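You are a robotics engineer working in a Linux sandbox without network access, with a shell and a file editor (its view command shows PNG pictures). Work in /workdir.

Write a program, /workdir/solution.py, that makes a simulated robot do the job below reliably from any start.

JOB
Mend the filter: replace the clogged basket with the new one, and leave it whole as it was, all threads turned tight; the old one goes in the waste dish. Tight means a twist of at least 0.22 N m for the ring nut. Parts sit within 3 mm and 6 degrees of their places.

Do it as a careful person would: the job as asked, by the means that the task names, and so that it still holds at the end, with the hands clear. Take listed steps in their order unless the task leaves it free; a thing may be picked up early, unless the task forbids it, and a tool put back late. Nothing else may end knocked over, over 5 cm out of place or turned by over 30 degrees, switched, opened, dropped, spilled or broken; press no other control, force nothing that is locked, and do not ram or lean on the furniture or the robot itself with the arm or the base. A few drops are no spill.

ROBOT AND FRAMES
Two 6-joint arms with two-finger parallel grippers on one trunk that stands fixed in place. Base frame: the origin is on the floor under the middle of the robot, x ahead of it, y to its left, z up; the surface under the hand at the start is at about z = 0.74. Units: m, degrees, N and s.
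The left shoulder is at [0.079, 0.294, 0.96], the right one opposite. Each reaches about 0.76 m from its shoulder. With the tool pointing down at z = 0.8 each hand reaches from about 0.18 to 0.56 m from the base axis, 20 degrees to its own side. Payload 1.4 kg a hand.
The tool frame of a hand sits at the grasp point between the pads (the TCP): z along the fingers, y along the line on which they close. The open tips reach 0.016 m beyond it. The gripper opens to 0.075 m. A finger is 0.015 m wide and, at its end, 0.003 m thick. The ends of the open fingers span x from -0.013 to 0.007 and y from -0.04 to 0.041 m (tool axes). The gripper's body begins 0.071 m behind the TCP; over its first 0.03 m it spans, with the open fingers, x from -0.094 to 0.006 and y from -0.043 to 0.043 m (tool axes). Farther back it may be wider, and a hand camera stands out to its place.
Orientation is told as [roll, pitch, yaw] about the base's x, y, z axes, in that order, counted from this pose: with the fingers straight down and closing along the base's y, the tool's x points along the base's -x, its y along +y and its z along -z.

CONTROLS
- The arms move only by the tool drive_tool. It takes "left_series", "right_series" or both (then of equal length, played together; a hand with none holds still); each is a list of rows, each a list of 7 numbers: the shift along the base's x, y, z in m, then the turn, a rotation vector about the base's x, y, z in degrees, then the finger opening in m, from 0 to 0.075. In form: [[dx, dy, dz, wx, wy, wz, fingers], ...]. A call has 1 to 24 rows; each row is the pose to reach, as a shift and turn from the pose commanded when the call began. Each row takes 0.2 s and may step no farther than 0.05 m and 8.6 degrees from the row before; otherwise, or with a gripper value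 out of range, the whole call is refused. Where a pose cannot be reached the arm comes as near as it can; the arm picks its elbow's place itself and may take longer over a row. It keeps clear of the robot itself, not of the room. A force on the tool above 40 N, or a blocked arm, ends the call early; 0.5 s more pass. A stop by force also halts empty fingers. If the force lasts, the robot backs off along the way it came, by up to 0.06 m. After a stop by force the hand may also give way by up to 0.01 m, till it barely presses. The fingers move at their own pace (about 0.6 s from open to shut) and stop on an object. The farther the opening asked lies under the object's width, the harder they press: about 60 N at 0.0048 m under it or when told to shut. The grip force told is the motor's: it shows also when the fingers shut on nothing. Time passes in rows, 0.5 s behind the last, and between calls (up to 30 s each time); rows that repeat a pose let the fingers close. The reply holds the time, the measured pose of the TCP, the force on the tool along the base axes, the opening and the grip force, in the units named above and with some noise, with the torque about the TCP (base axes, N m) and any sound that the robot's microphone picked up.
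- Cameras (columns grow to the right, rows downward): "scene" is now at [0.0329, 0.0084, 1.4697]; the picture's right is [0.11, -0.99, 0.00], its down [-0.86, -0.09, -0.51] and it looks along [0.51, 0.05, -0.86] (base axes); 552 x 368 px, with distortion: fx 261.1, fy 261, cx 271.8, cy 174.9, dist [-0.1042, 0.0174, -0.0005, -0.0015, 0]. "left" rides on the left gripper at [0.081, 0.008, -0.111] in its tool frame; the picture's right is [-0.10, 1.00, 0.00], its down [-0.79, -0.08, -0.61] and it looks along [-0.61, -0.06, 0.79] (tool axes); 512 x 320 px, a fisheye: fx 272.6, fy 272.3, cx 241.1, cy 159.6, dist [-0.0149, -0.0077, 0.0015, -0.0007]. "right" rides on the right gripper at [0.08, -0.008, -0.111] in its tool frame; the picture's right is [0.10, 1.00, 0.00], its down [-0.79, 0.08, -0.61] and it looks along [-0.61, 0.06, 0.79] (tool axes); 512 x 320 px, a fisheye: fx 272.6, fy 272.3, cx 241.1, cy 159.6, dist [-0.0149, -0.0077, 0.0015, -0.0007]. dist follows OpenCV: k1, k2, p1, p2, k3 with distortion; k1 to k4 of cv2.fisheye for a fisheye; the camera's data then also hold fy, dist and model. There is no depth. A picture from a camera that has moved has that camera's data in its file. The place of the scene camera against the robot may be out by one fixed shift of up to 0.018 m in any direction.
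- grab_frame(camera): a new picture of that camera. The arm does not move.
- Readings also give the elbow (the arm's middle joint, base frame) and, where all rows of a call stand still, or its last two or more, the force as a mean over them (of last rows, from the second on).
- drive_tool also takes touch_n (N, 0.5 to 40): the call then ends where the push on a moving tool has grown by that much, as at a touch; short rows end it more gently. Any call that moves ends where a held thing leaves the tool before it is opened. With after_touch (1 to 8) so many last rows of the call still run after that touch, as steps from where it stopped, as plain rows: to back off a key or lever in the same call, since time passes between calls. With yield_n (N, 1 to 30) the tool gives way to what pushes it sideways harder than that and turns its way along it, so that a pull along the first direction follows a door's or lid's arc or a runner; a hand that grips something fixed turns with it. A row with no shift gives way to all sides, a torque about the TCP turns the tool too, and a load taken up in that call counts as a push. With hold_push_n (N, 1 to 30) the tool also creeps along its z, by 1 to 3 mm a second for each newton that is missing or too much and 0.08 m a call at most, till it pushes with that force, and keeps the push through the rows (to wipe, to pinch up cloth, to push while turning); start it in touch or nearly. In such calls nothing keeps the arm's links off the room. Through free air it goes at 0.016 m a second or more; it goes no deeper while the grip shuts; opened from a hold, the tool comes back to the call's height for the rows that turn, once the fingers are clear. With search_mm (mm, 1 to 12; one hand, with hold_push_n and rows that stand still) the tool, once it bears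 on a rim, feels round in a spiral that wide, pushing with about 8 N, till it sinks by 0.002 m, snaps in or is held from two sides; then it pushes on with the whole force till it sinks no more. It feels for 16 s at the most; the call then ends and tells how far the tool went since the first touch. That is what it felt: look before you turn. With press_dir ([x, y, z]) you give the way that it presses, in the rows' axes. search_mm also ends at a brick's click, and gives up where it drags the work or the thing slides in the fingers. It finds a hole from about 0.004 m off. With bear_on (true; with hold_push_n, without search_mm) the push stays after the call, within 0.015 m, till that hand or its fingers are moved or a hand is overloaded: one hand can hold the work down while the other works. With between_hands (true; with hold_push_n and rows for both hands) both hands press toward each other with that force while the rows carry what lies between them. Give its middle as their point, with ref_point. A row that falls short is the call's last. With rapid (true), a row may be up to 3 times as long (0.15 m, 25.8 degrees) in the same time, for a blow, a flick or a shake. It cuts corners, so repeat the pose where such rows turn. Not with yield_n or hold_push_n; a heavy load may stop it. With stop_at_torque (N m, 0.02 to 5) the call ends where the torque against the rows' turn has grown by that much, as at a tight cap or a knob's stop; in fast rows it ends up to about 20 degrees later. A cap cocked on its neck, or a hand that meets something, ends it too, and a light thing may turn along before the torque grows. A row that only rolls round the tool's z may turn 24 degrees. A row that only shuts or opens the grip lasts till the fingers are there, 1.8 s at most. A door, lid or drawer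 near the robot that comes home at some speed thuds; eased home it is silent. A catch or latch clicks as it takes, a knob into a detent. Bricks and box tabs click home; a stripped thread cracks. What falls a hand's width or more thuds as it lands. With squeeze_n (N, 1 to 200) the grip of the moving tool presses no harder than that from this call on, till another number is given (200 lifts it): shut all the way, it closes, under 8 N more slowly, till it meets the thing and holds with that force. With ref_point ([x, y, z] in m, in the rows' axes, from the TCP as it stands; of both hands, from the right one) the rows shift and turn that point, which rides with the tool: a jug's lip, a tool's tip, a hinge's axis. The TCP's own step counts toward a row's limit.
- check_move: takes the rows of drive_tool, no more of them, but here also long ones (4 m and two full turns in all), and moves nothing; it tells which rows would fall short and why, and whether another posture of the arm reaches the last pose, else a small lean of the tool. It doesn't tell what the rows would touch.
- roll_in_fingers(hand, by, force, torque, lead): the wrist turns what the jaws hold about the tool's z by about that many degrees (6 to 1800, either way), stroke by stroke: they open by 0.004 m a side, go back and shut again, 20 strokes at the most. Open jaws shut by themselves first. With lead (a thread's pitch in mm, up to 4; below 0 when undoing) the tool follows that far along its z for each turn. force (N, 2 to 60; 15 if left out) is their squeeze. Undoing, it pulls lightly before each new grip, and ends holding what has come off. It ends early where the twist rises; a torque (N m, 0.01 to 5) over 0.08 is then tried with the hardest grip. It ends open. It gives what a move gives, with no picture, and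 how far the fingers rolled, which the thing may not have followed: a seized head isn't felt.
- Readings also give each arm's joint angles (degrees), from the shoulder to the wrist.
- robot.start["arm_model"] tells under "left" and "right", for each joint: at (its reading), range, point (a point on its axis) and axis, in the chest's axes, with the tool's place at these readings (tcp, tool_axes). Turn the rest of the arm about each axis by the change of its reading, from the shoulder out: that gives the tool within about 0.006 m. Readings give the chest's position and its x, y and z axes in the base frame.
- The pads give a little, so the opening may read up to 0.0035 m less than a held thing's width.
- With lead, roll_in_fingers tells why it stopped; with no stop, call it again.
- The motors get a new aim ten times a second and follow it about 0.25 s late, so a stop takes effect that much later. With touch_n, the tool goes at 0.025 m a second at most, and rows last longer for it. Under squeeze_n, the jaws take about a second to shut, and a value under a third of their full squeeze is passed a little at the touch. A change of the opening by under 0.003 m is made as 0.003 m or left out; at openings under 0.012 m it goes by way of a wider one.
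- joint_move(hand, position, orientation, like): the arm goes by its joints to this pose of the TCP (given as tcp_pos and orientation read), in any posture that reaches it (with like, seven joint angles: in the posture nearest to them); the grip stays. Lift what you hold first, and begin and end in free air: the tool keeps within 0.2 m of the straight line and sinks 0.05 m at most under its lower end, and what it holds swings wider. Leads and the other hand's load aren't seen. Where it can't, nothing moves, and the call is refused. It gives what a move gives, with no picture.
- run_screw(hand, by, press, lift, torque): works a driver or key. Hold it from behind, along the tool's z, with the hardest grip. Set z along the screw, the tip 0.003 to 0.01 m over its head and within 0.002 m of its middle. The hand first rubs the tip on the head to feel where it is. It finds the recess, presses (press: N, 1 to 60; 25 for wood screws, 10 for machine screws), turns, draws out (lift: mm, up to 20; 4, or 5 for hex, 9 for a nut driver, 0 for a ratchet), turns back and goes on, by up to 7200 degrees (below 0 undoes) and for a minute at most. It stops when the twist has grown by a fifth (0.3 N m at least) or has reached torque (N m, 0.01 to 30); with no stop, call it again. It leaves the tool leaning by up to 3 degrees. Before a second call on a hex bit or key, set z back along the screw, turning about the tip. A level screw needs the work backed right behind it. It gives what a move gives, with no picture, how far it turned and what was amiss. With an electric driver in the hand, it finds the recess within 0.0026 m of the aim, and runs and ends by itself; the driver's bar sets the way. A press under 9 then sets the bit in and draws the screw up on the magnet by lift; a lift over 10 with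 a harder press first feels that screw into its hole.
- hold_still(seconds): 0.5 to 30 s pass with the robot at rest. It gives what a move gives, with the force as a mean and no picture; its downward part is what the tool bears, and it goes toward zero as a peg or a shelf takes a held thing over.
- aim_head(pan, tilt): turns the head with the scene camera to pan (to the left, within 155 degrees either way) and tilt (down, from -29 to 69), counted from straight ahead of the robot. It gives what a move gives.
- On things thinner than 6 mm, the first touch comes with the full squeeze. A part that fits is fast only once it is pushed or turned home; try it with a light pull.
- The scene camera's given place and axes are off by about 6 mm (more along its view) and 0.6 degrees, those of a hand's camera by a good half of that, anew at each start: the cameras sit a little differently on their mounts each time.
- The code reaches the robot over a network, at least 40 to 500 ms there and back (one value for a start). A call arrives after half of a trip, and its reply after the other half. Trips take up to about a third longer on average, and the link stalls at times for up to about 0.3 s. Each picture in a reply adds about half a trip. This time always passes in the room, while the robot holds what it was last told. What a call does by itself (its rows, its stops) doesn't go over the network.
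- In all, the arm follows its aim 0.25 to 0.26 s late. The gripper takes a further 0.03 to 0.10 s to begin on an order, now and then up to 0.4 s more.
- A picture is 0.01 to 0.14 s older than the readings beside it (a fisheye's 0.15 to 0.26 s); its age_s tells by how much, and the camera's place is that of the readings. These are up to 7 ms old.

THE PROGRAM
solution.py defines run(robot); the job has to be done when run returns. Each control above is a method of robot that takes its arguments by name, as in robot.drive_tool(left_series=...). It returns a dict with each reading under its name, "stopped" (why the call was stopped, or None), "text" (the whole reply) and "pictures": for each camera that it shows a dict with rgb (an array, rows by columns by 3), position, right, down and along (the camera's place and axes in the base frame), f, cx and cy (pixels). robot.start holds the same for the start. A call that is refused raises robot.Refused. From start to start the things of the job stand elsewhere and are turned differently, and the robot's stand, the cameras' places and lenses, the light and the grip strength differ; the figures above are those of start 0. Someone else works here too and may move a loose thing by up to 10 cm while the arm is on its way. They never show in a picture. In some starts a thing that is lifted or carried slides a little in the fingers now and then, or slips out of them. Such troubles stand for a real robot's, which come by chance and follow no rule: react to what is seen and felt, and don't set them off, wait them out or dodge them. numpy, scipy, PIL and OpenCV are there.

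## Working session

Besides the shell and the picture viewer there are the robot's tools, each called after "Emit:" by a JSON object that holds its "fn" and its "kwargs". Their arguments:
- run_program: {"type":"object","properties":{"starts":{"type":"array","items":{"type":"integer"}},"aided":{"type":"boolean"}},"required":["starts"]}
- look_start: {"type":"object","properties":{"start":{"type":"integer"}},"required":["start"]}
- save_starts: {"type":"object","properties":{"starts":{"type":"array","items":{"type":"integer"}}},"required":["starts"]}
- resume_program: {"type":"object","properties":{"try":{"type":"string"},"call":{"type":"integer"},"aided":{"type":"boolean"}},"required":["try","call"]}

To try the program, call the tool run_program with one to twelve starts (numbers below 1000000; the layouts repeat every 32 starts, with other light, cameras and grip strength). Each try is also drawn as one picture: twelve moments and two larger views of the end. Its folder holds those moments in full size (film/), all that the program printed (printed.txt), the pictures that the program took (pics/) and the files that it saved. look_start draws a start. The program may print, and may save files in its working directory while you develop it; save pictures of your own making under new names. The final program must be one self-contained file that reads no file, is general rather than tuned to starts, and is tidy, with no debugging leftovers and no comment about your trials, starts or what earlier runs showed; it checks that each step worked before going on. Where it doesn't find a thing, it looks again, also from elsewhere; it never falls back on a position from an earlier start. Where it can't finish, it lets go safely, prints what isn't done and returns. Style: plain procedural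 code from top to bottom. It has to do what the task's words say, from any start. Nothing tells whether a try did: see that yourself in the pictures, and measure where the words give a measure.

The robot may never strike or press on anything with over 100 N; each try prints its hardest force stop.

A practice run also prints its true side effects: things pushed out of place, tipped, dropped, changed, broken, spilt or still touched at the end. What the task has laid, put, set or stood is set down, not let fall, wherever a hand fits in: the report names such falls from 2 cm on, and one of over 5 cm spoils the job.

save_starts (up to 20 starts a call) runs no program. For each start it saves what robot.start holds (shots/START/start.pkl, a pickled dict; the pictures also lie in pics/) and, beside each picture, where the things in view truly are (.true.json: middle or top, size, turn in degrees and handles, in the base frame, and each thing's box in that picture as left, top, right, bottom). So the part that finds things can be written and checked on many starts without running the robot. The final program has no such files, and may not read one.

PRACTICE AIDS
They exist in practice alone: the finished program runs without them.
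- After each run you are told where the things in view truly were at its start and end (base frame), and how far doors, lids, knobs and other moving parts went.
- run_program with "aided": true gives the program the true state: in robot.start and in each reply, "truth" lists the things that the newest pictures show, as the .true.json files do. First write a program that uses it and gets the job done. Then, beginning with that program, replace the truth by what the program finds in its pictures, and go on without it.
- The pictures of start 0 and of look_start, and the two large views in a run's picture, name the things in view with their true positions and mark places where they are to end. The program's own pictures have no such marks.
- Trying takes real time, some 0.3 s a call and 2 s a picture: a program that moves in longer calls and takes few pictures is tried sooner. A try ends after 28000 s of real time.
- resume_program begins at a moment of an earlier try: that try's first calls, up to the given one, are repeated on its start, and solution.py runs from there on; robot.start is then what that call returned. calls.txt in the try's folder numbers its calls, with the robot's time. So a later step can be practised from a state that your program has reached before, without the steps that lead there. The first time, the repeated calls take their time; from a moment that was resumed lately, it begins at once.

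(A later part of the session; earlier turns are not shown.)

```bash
P='/workdir/src/35_plan.py'
cut(P,'def find_part','def find_dish','''def find_part(hand, name, near):
    """The fit of a part, which is looked for at one spot and then wherever else it could be."""
    spots, fits = [over(near, 0)], []
    for spot in spots:
        fit = look_for(hand, name, spot)
        if fit and fit['match'] > 0.72:
            return fit
        fits += [fit] if fit and fit['match'] > 0.58 else []
        if len(spots) == 1:
            spots += suspect_spots(hand, near)
    if not fits:
        raise Failed('the %s is not to be found' % name)
    return max(fits, key=lambda fit: fit['score'])


''')
P='/workdir/src/50_job.py'
cut(P,'def recover','def pick','''def recover(hand):
    """Find whatever is not known to be in its place, and get it into a state from which the job can go on."""
    bench = hand['bench']
    if slipped_out(hand):
        bench['missing'][hand['held']['name']] = held_pose(hand)[0]
        look(hand); tr(hand['robot'], hand['held']['name'])
        release(hand)
    elif not hand['held'] and hand['opening'] == 0:
        set_jaws(hand, min(hand['width'] + 0.015, WIDE))
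    elif hand['held'] and hand['held']['askew']:
        stand_up(hand)
    if bench['astray']:
        find_unit(hand, 4)
        bench['astray'] = False
    for name in list(bench['missing']):
        for _ in range(5):
            if name in bench['missing']:
                track_down(hand, name)
        if name in bench['missing']:
            raise Failed('the %s does not stay upright' % name)


def persist(hand, step, *arguments):
    """Do a step, with further tries where it goes wrong."""
    for _ in range(7):
        try:
            recover(hand)
            log('==', step.__name__, [a for a in arguments if isinstance(a, str)])
            return step(hand, *arguments)
        except Again as trouble:
            reason = str(trouble)
            log('AGAIN', reason)
            print('Trying again: %s.' % reason)
    raise Failed(reason)


''')
cut(P,'def put_aside','def put_back','''def stand_aside(hand, other=None):
    spot = free_spot(hand, hand['held']['name'], other)
    carry_over(hand, spot)
    set_down(hand, spot)


def put_aside(hand, name):
    unit = unit_pose(hand)[0]
    if length((hand['bench']['places'].get(name, unit) - unit)[:2]) < 0.15:
        pick(hand, name)
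        stand_aside(hand)


''')
cut(P,'def throw_away','def get_ready','''def throw_away(hand, other):
    """Stand the old basket in the dish, or where the other hand can take it there; gives whether it is in the dish."""
    bench = hand['bench']
    if 'clogged basket' in bench['places'] and in_dish(bench, bench['places']['clogged basket']):
        return True
    pick(hand, 'clogged basket')
    dish = find_dish(hand) if dish_spot(hand) is not None or not other else None
    spot = dish_spot(hand)
    if spot is None and not other:
        raise Failed('the waste dish is out of reach')
    if spot is None:
        stand_aside(hand, other)
        return False
    view = dict(carry_over(hand, spot), solids=solids_of(hand))
    fit = fit_shape(view, DISH, dish['p'], dish['R'], doubt(4, 4, 3, 1, 2))
    if not fit or fit['match'] < 0.5:
        raise Again('the waste dish is not where it was')
    set_down(hand, spot)
    return True


''')
sub(P,'''    find_part(hand, 'new basket', bench['tray'])
''','''    bench['missing']['new basket'] = bench['tray']
''')
sub(P,'''    if not persist(left, throw_away, right):
        park(left)
''','''    try:
        done = persist(left, throw_away, right)
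    except Failed:
        if 'clogged basket' not in left['bench']['missing']:
            raise
        done = False
    if not done:
        park(left)
''')
sub(P,'''        if hand['held']:
            lift(hand, PARTS[hand['held']['name']]['carry'], 0.005)
            set_down(hand, free_spot(hand, hand['held']['name']))
''','''        if hand['held'] and not slipped_out(hand):
            stand_up(hand)
''')
EOF
cat >> dev.py <<'EOF'
_search_poses = search_poses
def search_poses(views, part, spot, floors):
    _QUIET[0] = 1; t0 = _tm.process_time(); R = _search_poses(views, part, spot, floors); _QUIET[0] = 0
    d = lambda f: 'sc %.0f match %.2f tilt %.0f %s' % (f['score'], f['match'], np.arccos(np.clip(f['R'][2, 2], -1, 1)) / DEG, np.round((f['p'] + f['R'][:, 2] * part['height'] / 2) * 1e3))
    alt = [f for f in R if length((f['R'] - R[0]['R'])[:, 2]) > 0.4 or length(f['p'] - R[0]['p']) > 0.02]
    log('  poses', np.round(spot[:2] * 1e3), len(floors), '%.1fs' % (_tm.process_time() - t0), R and d(R[0]), '| alt', alt and d(alt[0]))
    for v in views:
        if R: _pk.dump((v.get('n'), v['p'], v['R'], (np.packbits(v['blocked']), v['solids']), part['shape'], spot, np.eye(3), None, R[0]), open('fits.pkl', 'ab'))
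    return R
_changes = changes
def changes(view, before, known):
    R = _changes(view, before, known)
    log('  changes', [(int(p[0] * 1e3), int(p[1] * 1e3), round(float(s), 2)) for p, s in R])
    return R
EOF
./mk && echo ok
```

```text
okTraceback (most recent call last):
  File "<stdin>", line 57, in <module>
  File "<stdin>", line 3, in sub
AssertionError: ('src/20_vision.py', 'def around(centre, radius):')
```

```bash
cd /workdir && wc -l src/*.py dev.py && cat mk mkr && cat src/10_head.py src/15_shapes.py
```

```text
   52 src/10_head.py
   73 src/15_shapes.py
  281 src/20_vision.py
   75 src/25_table.py
  225 src/30_arm.py
  254 src/35_plan.py
  269 src/40_handling.py
  161 src/45_fallen.py
  250 src/50_job.py
   81 dev.py
 1721 total
#!/bin/bash
cd /workdir; cat src/*.py > core.py; cat src/*.py dev.py "$@" > solution.py; python3 -m py_compile solution.py
#!/usr/bin/env python3
"mkr RUN N exp.py : build a solution that can restore the state saved with look N"
import sys,pickle,base64,subprocess
run,n,exp=sys.argv[1:4]
d=pickle.load(open('runs/%s/look_%04d.pkl'%(run,int(n)),'rb')); d.pop('pic')
open('/workdir/tmp/saved.py','w').write('''import base64
SAVED = _pk.loads(base64.b64decode(%r))
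def restore(robot):
    _CALL[0] = %d
    for t in SAVED['truth'] or []:
        if 'centre' in t: robot.truth[t['name']] = t
    h = dict(SAVED['hand'], robot=robot)
    robot.last = dict(time=0, left_finger_force=0, right_finger_force=0)
    return h
'''%(base64.b64encode(pickle.dumps(d)),int(n)))
subprocess.run(['./mk','tmp/saved.py',exp])
"""Replace the clogged basket of the suction filter."""
import cv2
import numpy as np
from scipy.ndimage import gaussian_filter1d, maximum_filter
from scipy.spatial.transform import Rotation

MM = 0.001
DEG = np.pi / 180
TABLE = 0.74
UP = np.array([0.0, 0.0, 1.0])
TOOL_DOWN = np.diag([-1.0, 1.0, -1.0])
JOINTS = [0, 1, 3, 4, 5, 6]
TIP = np.array([0.0015, 0.0, 0.016])    # middle of the fingertips, in the tool frame
WIDE = 0.075
TILT = 30 * DEG                         # forward lean of the working hand
HIGH = 0.19                             # height of the fingertips at which a held part clears everything


class Failed(Exception):
    """A step did not work and cannot be put right."""


    """A step did not work, but may at another try."""


def turn(vector):
    return Rotation.from_rotvec(vector).as_matrix()


def turn_of(matrix):
    return Rotation.from_matrix(matrix).as_rotvec()


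def length(vector):
    return float(np.linalg.norm(vector))


def wrapped(angle, period=2 * np.pi):
    return (angle + period / 2) % period - period / 2


def level(angle):
    """The horizontal unit vector with this heading."""
    return np.array([np.cos(angle), np.sin(angle), 0.0])


def over(point, height):
    """The point at this height over the table."""
    return np.array([point[0], point[1], TABLE + height])


# ---------------------------------------------------------------- shapes

def lathe(profile, at=(0, 0, 0), axes=np.eye(3)):
    """A turned piece. Rows: radius and height in mm, from the foot round the outside to the top, and
    the kind of edge there (1 a crease, 0 an outline only, -1 an outline from below only, -2 hidden)."""
    rows = np.array(profile, float)
    return dict(r=rows[:, 0] * MM, z=rows[:, 1] * MM, kind=rows[:, 2], at=np.array(at) * MM, axes=axes, core=None)


def slab(size, corner, profile):
    """A block with round corners. Rows as for a lathe, but with the inset from the side for the radius."""
    piece = lathe([(corner - inset, z, kind) for inset, z, kind in profile])
    return dict(piece, core=(np.array(size) / 2 - corner) * MM)


def raised(shape, height):
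    return [dict(piece, at=piece['at'] + height * UP) for piece in shape]


def lowest(piece, axis):
    """How far above its origin the lowest point of a turned piece lies when its axis points this way."""
    return (piece['z'] * axis[2] - piece['r'] * np.hypot(axis[0], axis[1])).min()


def axes_along(axis):
    return turn(np.arctan2(axis[1], axis[0]) * UP) @ turn([0, np.arctan2(np.hypot(axis[0], axis[1]), axis[2]), 0])


# In mm and in the tool frame: slices through a finger (z, least x, thickness), and the gripper's body and camera.
FINGER = np.array([(16, -5.5, 2), (-15, -27, 7.6), (-27, -35, 12.7), (-50, -51, 22.5), (-63, -60, 26)])
BODY = np.array([(x, y, -71) for x in (-94, -60, -27, 7.5) for y in (-43, -15, 15, 43)]
                + [(x, y, -86) for x in (55, 80, 106) for y in (-36, -12, 12, 36)])
PIPE = [(0, -75.8, -2), (7.1, -75.8, 0), (9, -55, -2), (9, -26, -2)]
UNIT = [slab((160, 110), 14.8, [(10, 2.1, -2), (3.1, 2.1, 0), (0.9, 3, 0), (0, 5.2, 0), (0, 25.7, 0), (0.8, 27.5, 0),
                                (2.6, 28.3, 0), (14, 28.3, -2)]),
        lathe(PIPE, (0, 0, 44.2), turn([0, 90 * DEG, 0])),
        lathe(PIPE, (0, 0, 44.2), turn([0, -90 * DEG, 0])),
        lathe([(0, 32.4, -2), (26.65, 32.4, 1), (26.65, 73.5, -2), (26.2, 73.5, -2)]),
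        lathe([(20.7, 73.5, -2), (26.2, 73.5, 1), (26.2, 79.9, 0), (20.7, 79.9, -2)]),
        lathe([(18.2, 79.9, -2), (20.7, 79.9, 1), (20.7, 85.4, 0), (18.2, 85.4, 0), (18.2, 36, -2), (0, 36, -2)])]
NUT = [lathe([(27, 0, -1), (31, 0, 0), (31, 21.8, 0), (30.5, 22.3, 0), (23.9, 22.3, 0), (23.9, 19, -1), (27, 19, -2),
              (27, 0, -2)])]
DOME = [lathe([(21, 0, -2), (26.15, 0, 1), (26.15, 3.6, 0), (22.8, 3.6, -2), (22.8, 49.1, 0), (21.9, 52.5, 0),
               (19.4, 54.9, 0), (16, 55.8, 0), (0, 55.8, -2)])]
CONE = [lathe([(6, 0, -1), (16.15, 0, 0), (16.15, 1.7, 0), (9.5, 7.1, -2), (9.5, 18.8, 0), (6, 18.8, 0), (6, 0, -2)])]
STRAINER = [lathe([(6, 0, -1), (17.05, 0, 0), (17.05, 3.7, 0), (8.75, 3.7, -2), (8.75, 43.4, 0), (5.9, 43.4, 0),
                   (6, 0, -2)])]
BASKET = [lathe([(0, 0, -2), (17.1, 0, 0), (17.1, 23.3, 0), (14.5, 23.3, 0), (14.5, 3, -2), (5.3, 3, -2), (5.3, 85.2, 0),
                 (4.7, 87.5, 0), (3, 89.2, 0), (0.7, 89.8, 0), (0, 89.8, -2)])]
DISH = [slab((119.5, 100), 17.2, [(15, 4.3, -2), (1.8, 4.3, 0), (0, 25, 0), (15, 25, -2)])]


def part(shape, seat, gates, grip, hold, width, squeeze):
    """A loose part. In mm: the height of its foot over the table when mounted, the heights at which the foot first
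    and last passes something on its way there, how far from the foot the fingertips go when it stands and when it
    has fallen, and its width there."""
    return dict(shape=shape, seat=seat * MM, gates=np.array(gates) * MM, grip=grip * MM, hold=hold * MM,
                width=width * MM, squeeze=squeeze, radius=shape[0]['r'].max(), height=shape[0]['z'].max(),
                carry=(max(gates[0], 100) + 20) * MM)


PARTS = {'ring nut': part(NUT, 71, (136, 84), 4, 11, 61.2, 20),
         'dome': part(DOME, 80.3, (126, 85.4), 17, 32, 46, 15),
         'splash cone': part(CONE, 103.7, (126, 126), 10.5, 15.5, 18.7, 12),
         'strainer': part(STRAINER, 60, (126, 85.4), 34, 29, 17.3, 12),
         'clogged basket': part(BASKET, 36, (85.4, 85.4), 65, 45, 10.4, 15),
         'new basket': part(BASKET, 36, (85.4, 85.4), 65, 45, 10.4, 15)}
COVERS = ['ring nut', 'dome', 'splash cone', 'strainer']    # what has to come off, in that order
NUT_DOWN = 65 * MM                                          # height of the nut's foot when it is screwed home
FLOOR = 6 * MM                                              # height of the floors of tray and dish
WHOLE = UNIT + raised(NUT, NUT_DOWN) + raised(DOME, PARTS['dome']['seat'])
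```

```bash
cd /workdir && cat src/20_vision.py src/25_table.py
```

```text
# ---------------------------------------------------------------- pictures

def view_of(picture):
    """A picture with its lens, its camera's pose as read, and the maps that the edge finder uses."""
    axes = np.array([picture['right'], picture['down'], picture['along']], float).T
    root = np.sqrt(picture['rgb'].astype(np.float32) + 4)
    red, green, blue = cv2.split(root)
    shade = np.dstack([(red + green + blue) / 3, 1.1 * (blue - red), 2.2 * green - 1.1 * (red + blue)])
    soft = cv2.GaussianBlur(shade, (0, 0), 1.2)
    gx = cv2.Sobel(soft, cv2.CV_32F, 1, 0) / 8
    gy = cv2.Sobel(soft, cv2.CV_32F, 0, 1) / 8
    tensor = np.dstack([(gx * gx - gy * gy).sum(2), (2 * gx * gy).sum(2), (gx * gx + gy * gy).sum(2)])
    tensor = cv2.GaussianBlur(tensor, (0, 0), 0.8)
    return dict(p=np.array(picture['position'], float), R=turn(turn_of(axes)), rgb=picture['rgb'],
                f=np.array([picture['f'], picture['fy']]), c=np.array([picture['cx'], picture['cy']]),
                k=np.array(picture['dist'], float), fisheye=picture['model'] == 'fisheye', shade=shade,
                lines=tensor[..., :2] / (tensor[..., 2:] + 0.03), blocked=np.zeros(shade.shape[:2], np.uint8),
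                solids=[])


def project(view, points):
    q = (points - view['p']) @ view['R']
    k = view['k']
    if view['fisheye']:
        r = np.hypot(q[..., 0], q[..., 1]) + 1e-12
        a = np.minimum(np.arctan2(r, q[..., 2]), 1.6)
        s = a * a
        flat = q[..., :2] * (a * (1 + s * (k[0] + s * (k[1] + s * (k[2] + s * k[3])))) / r)[..., None]
    else:
        x, y = q[..., 0] / q[..., 2], q[..., 1] / q[..., 2]
        s = x * x + y * y
        d = 1 + s * (k[0] + s * (k[1] + s * k[4]))
        flat = np.stack([x * d + 2 * k[2] * x * y + k[3] * (s + 2 * x * x),
                         y * d + k[2] * (s + 2 * y * y) + 2 * k[3] * x * y], -1)
    return flat * view['f'] + view['c']


def pixel_index(view, uv):
    """Rows and columns of these image points, and which of them can be seen."""
    rows, cols = view['blocked'].shape
    u = np.clip(np.round(uv[..., 0]), 0, cols - 1).astype(int)
    v = np.clip(np.round(uv[..., 1]), 0, rows - 1).astype(int)
    return v, u, (u > 2) & (u < cols - 3) & (v > 2) & (v < rows - 3) & (view['blocked'][v, u] == 0)


def block_out(view, rings, margin=3):
    """The view without what the solid through these rings of points covers."""
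    cover = np.zeros_like(view['blocked'])
    for a, b in zip(rings, rings[1:]):
        hull = cv2.convexHull(np.round(project(view, np.vstack([a, b]))).astype(np.int32))
        cv2.fillConvexPoly(cover, hull, 1)
    disc = cv2.getStructuringElement(cv2.MORPH_ELLIPSE, (2 * margin + 1, 2 * margin + 1))
    return dict(view, blocked=view['blocked'] | cv2.dilate(cover, disc))


def block_gripper(view, p, R, opening):
    for side in (-1, 1):
        rings = [np.array([(x, side * (opening / 2 / MM + y), z) for x in (7.5, far) for y in (0, thick)])
                 for z, far, thick in FINGER]
        view = block_out(view, [p + ring * MM @ R.T for ring in rings])
    rings = [np.array([(x, y, z) for x in (8, -94) for z in (-62, -100)]) for y in (-65, -30, 0, 30, 65)]
    return block_out(view, [p + ring * MM @ R.T for ring in rings])


def placed(shape, p, R):
    """The pieces of a shape at this pose."""
    return [dict(piece, at=p + R @ piece['at'], axes=R @ piece['axes']) for piece in shape]


def rim_points(piece, radius, eye, spacing):
    """Points round a piece at one radius, with their outward directions."""
    if piece['core'] is None:
        count = int(max(12, 2 * np.pi * piece['r'].max() / spacing))
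        angles = np.arctan2(eye[1], eye[0]) + (np.arange(count) + 0.5) * 2 * np.pi / count
        out = np.c_[np.cos(angles), np.sin(angles), 0 * angles]
        return out * radius, out
    cores, outs = [], []
    for quarter in range(4):
        a, b = piece['core'][::-1] if quarter % 2 else piece['core']
        count = int(max(4, 2 * b / (1.5 * spacing)))
        angles = np.r_[np.zeros(count), 15, 45, 75] * DEG
        along = np.r_[((np.arange(count) + 0.5) / count * 2 - 1) * b, b, b, b]
        spin = turn(quarter * 90 * DEG * UP)
        cores.append(np.c_[a + 0 * along, along, 0 * along] @ spin.T)
        outs.append(np.c_[np.cos(angles), np.sin(angles), 0 * angles] @ spin.T)
    return np.vstack(cores) + np.vstack(outs) * radius, np.vstack(outs)


def piece_edges(piece, eye, spacing):
    """Edge points of one piece as seen from the eye: places, tangents, outward directions, and which show."""
    r, z = piece['r'], piece['z']
    dr, dz = np.diff(r), np.diff(z)
    size = np.hypot(dr, dz)
    nr, nz = dz / size, -dr / size
    found = []
    for i in np.flatnonzero(piece['kind'] >= (0 if eye[2] > 0 else -1)):
        points, out = rim_points(piece, r[i], eye, spacing)
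        points = points + z[i] * UP
        before, after = out * nr[i - 1] + nz[i - 1] * UP, out * nr[i] + nz[i] * UP
        a, b = ((eye - points) * before).sum(1) > 0, ((eye - points) * after).sum(1) > 0
        found.append((points, np.cross(UP, out), before + after, (a != b) | (a & b & (piece['kind'][i] > 0))))
    if piece['core'] is None:
        for i in np.flatnonzero(nr > 0.2):
            count = int(size[i] / spacing)
            share = (np.arange(count)[:, None] + 0.5) / max(count, 1)
            grazing = (r[i] + nz[i] / nr[i] * (z[i] - eye[2])) / np.hypot(eye[0], eye[1])
            for side in (-1, 1):
                out = level(np.arctan2(eye[1], eye[0]) + side * np.arccos(np.clip(grazing, -1, 1)))
                slope = out * dr[i] + dz[i] * UP
                found.append((out * r[i] + z[i] * UP + share * slope, np.tile(slope / size[i], (count, 1)),
                              np.tile(out * nr[i] + nz[i] * UP, (count, 1)), np.full(count, abs(grazing) < 1)))
    return [np.concatenate(column) for column in zip(*found)]


def hidden_by(piece, eye, points):
    """Which of the points a turned piece hides from the eye."""
    way = eye - points
    way /= np.linalg.norm(way, axis=1)[:, None]
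    (x, y, z), (dx, dy, dz) = points.T[:, :, None], way.T[:, :, None]
    r0, z0 = piece['r'][:-1], piece['z'][:-1]
    rise = np.diff(piece['z']) + 1e-6
    slope = np.diff(piece['r']) / rise
    radius = r0 + slope * (z - z0)
    a = dx * dx + dy * dy - (slope * dz) ** 2 + 1e-12
    b = x * dx + y * dy - radius * slope * dz
    square = b * b - a * (x * x + y * y - radius ** 2)
    hidden = np.zeros(len(points), bool)
    for sign in (-1, 1):
        t = (-b + sign * np.sqrt(np.maximum(square, 0))) / a
        share = (z + t * dz - z0) / rise
        hidden |= ((square > 0) & (t > 1.5 * MM) & (share > 0) & (share < 1)).any(1)
    return hidden


def outline(view, shape, p, R):
    """The visible edge points of a shape at this pose, with their tangents and outward directions."""
    eye = (view['p'] - p) @ R
    spacing = 3 * length(eye - shape[-1]['at']) / view['f'][0]
    found = []
    for piece in shape:
        axes, at = piece['axes'], piece['at']
        points, tangents, outs, shown = piece_edges(piece, (eye - at) @ axes, spacing)
        found.append((points[shown] @ axes.T + at, tangents[shown] @ axes.T, outs[shown] @ axes.T))
    points, tangents, outs = [np.concatenate(column) for column in zip(*found)]
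    points = p + points @ R.T
    shown = np.ones(len(points), bool)
    for piece in placed(shape, p, R) + view['solids']:
        if piece['core'] is None:
            axes, at = piece['axes'], piece['at']
            shown &= ~hidden_by(piece, (view['p'] - at) @ axes, (points - at) @ axes)
    return points[shown], tangents[shown] @ R.T, outs[shown] @ R.T


def image_edges(view, points, tangents, outs):
    """Edge points in the picture, with their outward normals."""
    uv = project(view, points)
    along = project(view, points + 1e-4 * tangents) - uv
    normal = np.stack([along[..., 1], -along[..., 0]], -1) / (np.linalg.norm(along, axis=-1)[..., None] + 1e-12)
    outward = ((project(view, points + 1e-4 * outs) - uv) * normal).sum(-1)
    return uv, normal * np.where(outward < 0, -1, 1)[..., None]


def nearest_edges(view, uv, normal, reach):
    """For each point, how far along its normal the likeliest edge of the picture lies, and how clear it is."""
    steps = np.arange(-reach - 2.5, reach + 2.6, 0.5)
    across = normal[:, ::-1] * [-1, 1]
    strip = 0
    for side in (-1, 0, 1):
        at = (uv[:, None] + steps[:, None] * normal[:, None] + side * across[:, None]).astype(np.float32)
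        strip = strip + cv2.remap(view['shade'], at[..., 0], at[..., 1], cv2.INTER_CUBIC,
                                  borderMode=cv2.BORDER_REPLICATE) / 3
    slope = 2 * np.linalg.norm(gaussian_filter1d(strip, 1.6, axis=1, order=1), axis=2)
    middle = slope[:, 1:-1]
    peak = (middle >= slope[:, :-2]) & (middle > slope[:, 2:]) & (np.abs(steps[1:-1]) <= reach)
    merit = peak * np.sqrt(middle) * np.exp(-0.5 * (steps[1:-1] / (0.8 * reach)) ** 2)
    i, j = np.arange(len(uv)), merit.argmax(1) + 1
    a, b, c = slope[i, j - 1], slope[i, j], slope[i, j + 1]
    offset = steps[j] + 0.5 * np.clip(0.5 * (a - c) / (a - 2 * b + c - 1e-9), -1, 1)
    return offset, np.clip(b / 0.35, 0, 1) ** 2 * peak.any(1)


def line_score(view, uv, normal):
    """How well the picture has lines of the right direction at these points, summed over the last axis."""
    v, u, seen = pixel_index(view, uv)
    nx, ny = normal[..., 0], normal[..., 1]
    lines = view['lines'][v, u]
    return (seen * (lines[..., 0] * (nx * nx - ny * ny) + lines[..., 1] * 2 * nx * ny - 0.15)).sum(-1)


def image_motion(view, points, pivot):
    """How the points move in the picture with a shift of the body and with a turn about the pivot."""
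    uv = project(view, points)
    moves = [np.tile(axis, (len(points), 1)) for axis in np.eye(3)]
    moves += [np.cross(axis, points - pivot) for axis in np.eye(3)]
    return np.stack([(project(view, points + 1e-5 * move) - uv) / 1e-5 for move in moves], -1)


def first_guesses(view, edges, p, R, spread, count):
    """The best places for a body within three standard deviations, with their scores, by a search in the picture."""
    points, tangents, outs = edges(p, R)
    uv, normal = image_edges(view, points, tangents, outs)
    if pixel_index(view, uv)[2].sum() < 8:
        return []
    motion = image_motion(view, points, p) @ spread
    _, sizes, ways = np.linalg.svd(motion.reshape(-1, spread.shape[1]) / np.sqrt(len(uv)), full_matrices=False)

    def scan(start, pair, limit):
        spans = [np.arange(-int(n), int(n) + 1) * 1.5 / sizes[k] for k in pair
                 for n in [min(3 * sizes[k], limit) / 1.5]]
        grid = start + np.stack(np.meshgrid(*spans, indexing='ij'), -1) @ ways[pair]
        shifted = uv + np.tensordot(grid, motion, (-1, -1))
        score = line_score(view, shifted, normal) - 0.7 * (grid ** 2).sum(-1)
        peaks = score == maximum_filter(score, 3)
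        return sorted(zip(score[peaks], grid[peaks]), key=lambda guess: -guess[0])

    guesses = scan(np.zeros(spread.shape[1]), [0, 1], 70)[:count]
    for pair in ([2, 3], [0, 1]):
        pair = [k for k in pair if k < len(sizes) and sizes[k] > 0.5]
        if pair:
            guesses = [scan(z, pair, 8)[0] for _, z in guesses]
    return guesses


def refine(view, edges, p, R, spread, z):
    """Pull a body's edges onto those of the picture, starting from z standard deviations off its expected pose."""
    for reach in (4, 3, 2, 2, 2):
        twist = spread @ z
        at = p + twist[:3]
        points, tangents, outs = edges(at, turn(twist[3:]) @ R)
        uv, normal = image_edges(view, points, tangents, outs)
        seen = pixel_index(view, uv)[2]
        if seen.sum() < 8:
            return None
        points, uv, normal = points[seen], uv[seen], normal[seen]
        offset, clear = nearest_edges(view, uv, normal, reach)
        slope = np.einsum('ni,nij->nj', normal, image_motion(view, points, at)) @ spread
        step = np.zeros(len(z))
        for _ in range(5):
            weight = 1.5 * clear / (1 + ((offset - slope @ step) / (0.3 * reach)) ** 2)
            known = slope.T @ (slope * weight[:, None]) + np.eye(len(z))
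            step = np.linalg.solve(known, slope.T @ (weight * offset) - z)
        z = z + step
    hits = np.sqrt(clear) * np.exp(-0.5 * ((offset - slope @ step) / 0.8) ** 2)
    twist = spread @ z
    return dict(p=p + twist[:3], R=turn(twist[3:]) @ R, z=z, left=np.linalg.inv(known), match=hits.mean(),
                count=len(hits), score=(hits - 0.25).sum() - 0.5 * z @ z)


def fit_edges(view, edges, p, R, spread, tries=3):
    """The best pose of a body near p, R. The columns of spread are its possible errors (shift and turn),
    one standard deviation each; edges(p, R) gives its edge points. None if it is out of sight."""
    guesses = first_guesses(view, edges, p, R, spread, tries)
    fits = [refine(view, edges, p, R, spread, z) for _, z in guesses]
    return max((fit for fit in fits if fit), key=lambda fit: fit['score'], default=None)


def fit_shape(view, shape, p, R, spread, tries=3):
    return fit_edges(view, lambda at, axes: outline(view, shape, at, axes), p, R, spread, tries)


def doubt(x=0.0, y=0.0, z=0.0, tilt=0.0, spin=0.0):
    """Possible errors of a pose, given in mm and degrees."""
    sizes = np.array([x * MM, y * MM, z * MM, tilt * DEG, tilt * DEG, spin * DEG])
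    return np.diag(sizes)[:, sizes > 0]


def finger_edges(p, R):
    """The outline of the open fingers as the hand's own camera sees it."""
    rows = []
    for side in (-1, 1):
        for z in np.arange(10, -51, -3.0):
            thick = np.interp([-z, 1 - z], [-15, 15, 27, 60], [2.0, 7.5, 12.7, 26.5])
            rows.append([7.3, side * (37.5 + thick[0]), z, 0, side * (thick[1] - thick[0]), -1, 0, side, 0])
        for z in np.arange(12, -21, -2.0):
            rows.append([0.69 * z - 17.3, side * 38.0, z, 0.69, 0, 1, 0, -side, 0])
        for y in (38.5, 38.8, 39.2, 39.5):
            rows.append([5.6, side * y, 16.5, 0, 1, 0, 1, 0, 1])
    rows = np.array(rows)
    return p + rows[:, :3] * MM @ R.T, rows[:, 3:6] @ R.T, rows[:, 6:] @ R.T


def search(view, shape, places, headings=(0.0,), error=7):
    """The best fit of an upright shape near any of these places, or None."""
    spin = 8 if len(headings) > 1 else 0
    fits = [fit_shape(view, shape, place, turn(heading * UP), doubt(error, error, 1, 0.5, spin), 1)
            for place in places for heading in headings]
    fits = [fit for fit in fits if fit and fit['match'] > 0.55 and fit['count'] >= 20]
    return max(fits, key=lambda fit: fit['score'], default=None)


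def around(centre, radius):
    """Places that cover a disc closely enough for a search."""
    steps = np.arange(-5, 6) * 0.032
    return [centre + [x, y, 0] for x in steps for y in steps if np.hypot(x, y) < radius + 0.005]


def heading_of(axes):
    return np.arctan2(axes[1, 0], axes[0, 0])


# ---------------------------------------------------------------- the table from above

CELL = 4 * MM
GRID = np.stack(np.meshgrid(np.arange(0.1, 0.9, CELL), np.arange(-0.5, 0.8, CELL), TABLE, indexing='ij'), -1)[:, :, 0]
HEADINGS = np.arange(0, 180, 20) * DEG


def plan_of(view, height):
    """The logarithm of the picture's colours, redrawn on a plane over the table."""
    uv = project(view, GRID + height * UP).astype(np.float32)
    colours = cv2.remap(view['rgb'], uv[..., 0], uv[..., 1], cv2.INTER_LINEAR, borderMode=cv2.BORDER_REPLICATE)
    return cv2.GaussianBlur(np.log(colours.astype(np.float32) + 8), (0, 0), 1)


def patches(view, channel, height):
    """The middles of the patches that are strongly red (channel 0) or blue (channel 2), the largest first."""
    plan = plan_of(view, height)
    tint = plan[..., channel] - plan.mean(2)
    usual, strong = np.percentile(tint, [60, 99.7])
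    count, labels = cv2.connectedComponents((tint > 0.55 * usual + 0.45 * strong).astype(np.uint8))
    cells = sorted((GRID[labels == k] for k in range(1, count)), key=len, reverse=True)
    return [patch.mean(0) for patch in cells[:4] if len(patch) > 12]


def disc(radius):
    return cv2.getStructuringElement(cv2.MORPH_ELLIPSE, (2 * radius + 1, 2 * radius + 1))


def large_pieces(mask, cells):
    _, labels, stats, _ = cv2.connectedComponentsWithStats(mask.astype(np.uint8))
    return mask & (stats[labels, cv2.CC_STAT_AREA] > cells)


def map_table(view, known):
    """For each cell of the grid, how far the bare table reaches round it, and how far off the nearest large
    thing is that isn't one of the known ones."""
    plan = plan_of(view, 0)
    tint = plan - plan.mean(2, keepdims=True)
    vivid = plan + 5 * cv2.GaussianBlur(tint, (0, 0), 1)
    steep = np.sqrt((cv2.Sobel(vivid, cv2.CV_32F, 1, 0) ** 2 + cv2.Sobel(vivid, cv2.CV_32F, 0, 1) ** 2).mean(2)) / 8
    smooth = cv2.morphologyEx((steep < 0.04).astype(np.uint8), cv2.MORPH_OPEN, disc(3))
    near = np.min([np.linalg.norm((GRID - middle)[..., :2], axis=2) for middle, _, _ in known], 0) < 0.15
    alike = np.linalg.norm(tint - np.median(tint[near & (smooth > 0)], 0), axis=2) < 0.04
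    count, labels = cv2.connectedComponents(smooth, connectivity=4)
    share = np.bincount(labels.ravel(), alike.ravel()) / np.bincount(labels.ravel())
    bare = large_pieces((smooth > 0) & (share[labels] > 0.4) & np.isin(labels, labels[near]), 400)
    bare = ~large_pieces(~bare, 60)
    top = np.zeros_like(smooth)
    cv2.fillConvexPoly(top, cv2.convexHull(cv2.findNonZero(bare.astype(np.uint8))), 1)
    strange = (top > 0) & ~bare
    for middle, radius, height in known:
        for share in np.linspace(0, 1, 8):
            shadow = view['p'] + (middle - view['p']) / (1 - share * height / (view['p'][2] - TABLE))
            strange &= np.linalg.norm((GRID - shadow)[..., :2], axis=2) > radius + 0.025
    strange = large_pieces(cv2.morphologyEx(strange.astype(np.uint8), cv2.MORPH_OPEN, disc(5)) > 0, 900)
    return [cv2.distanceTransform(mask.astype(np.uint8), cv2.DIST_L2, 5) * CELL for mask in (bare, ~strange)]
```

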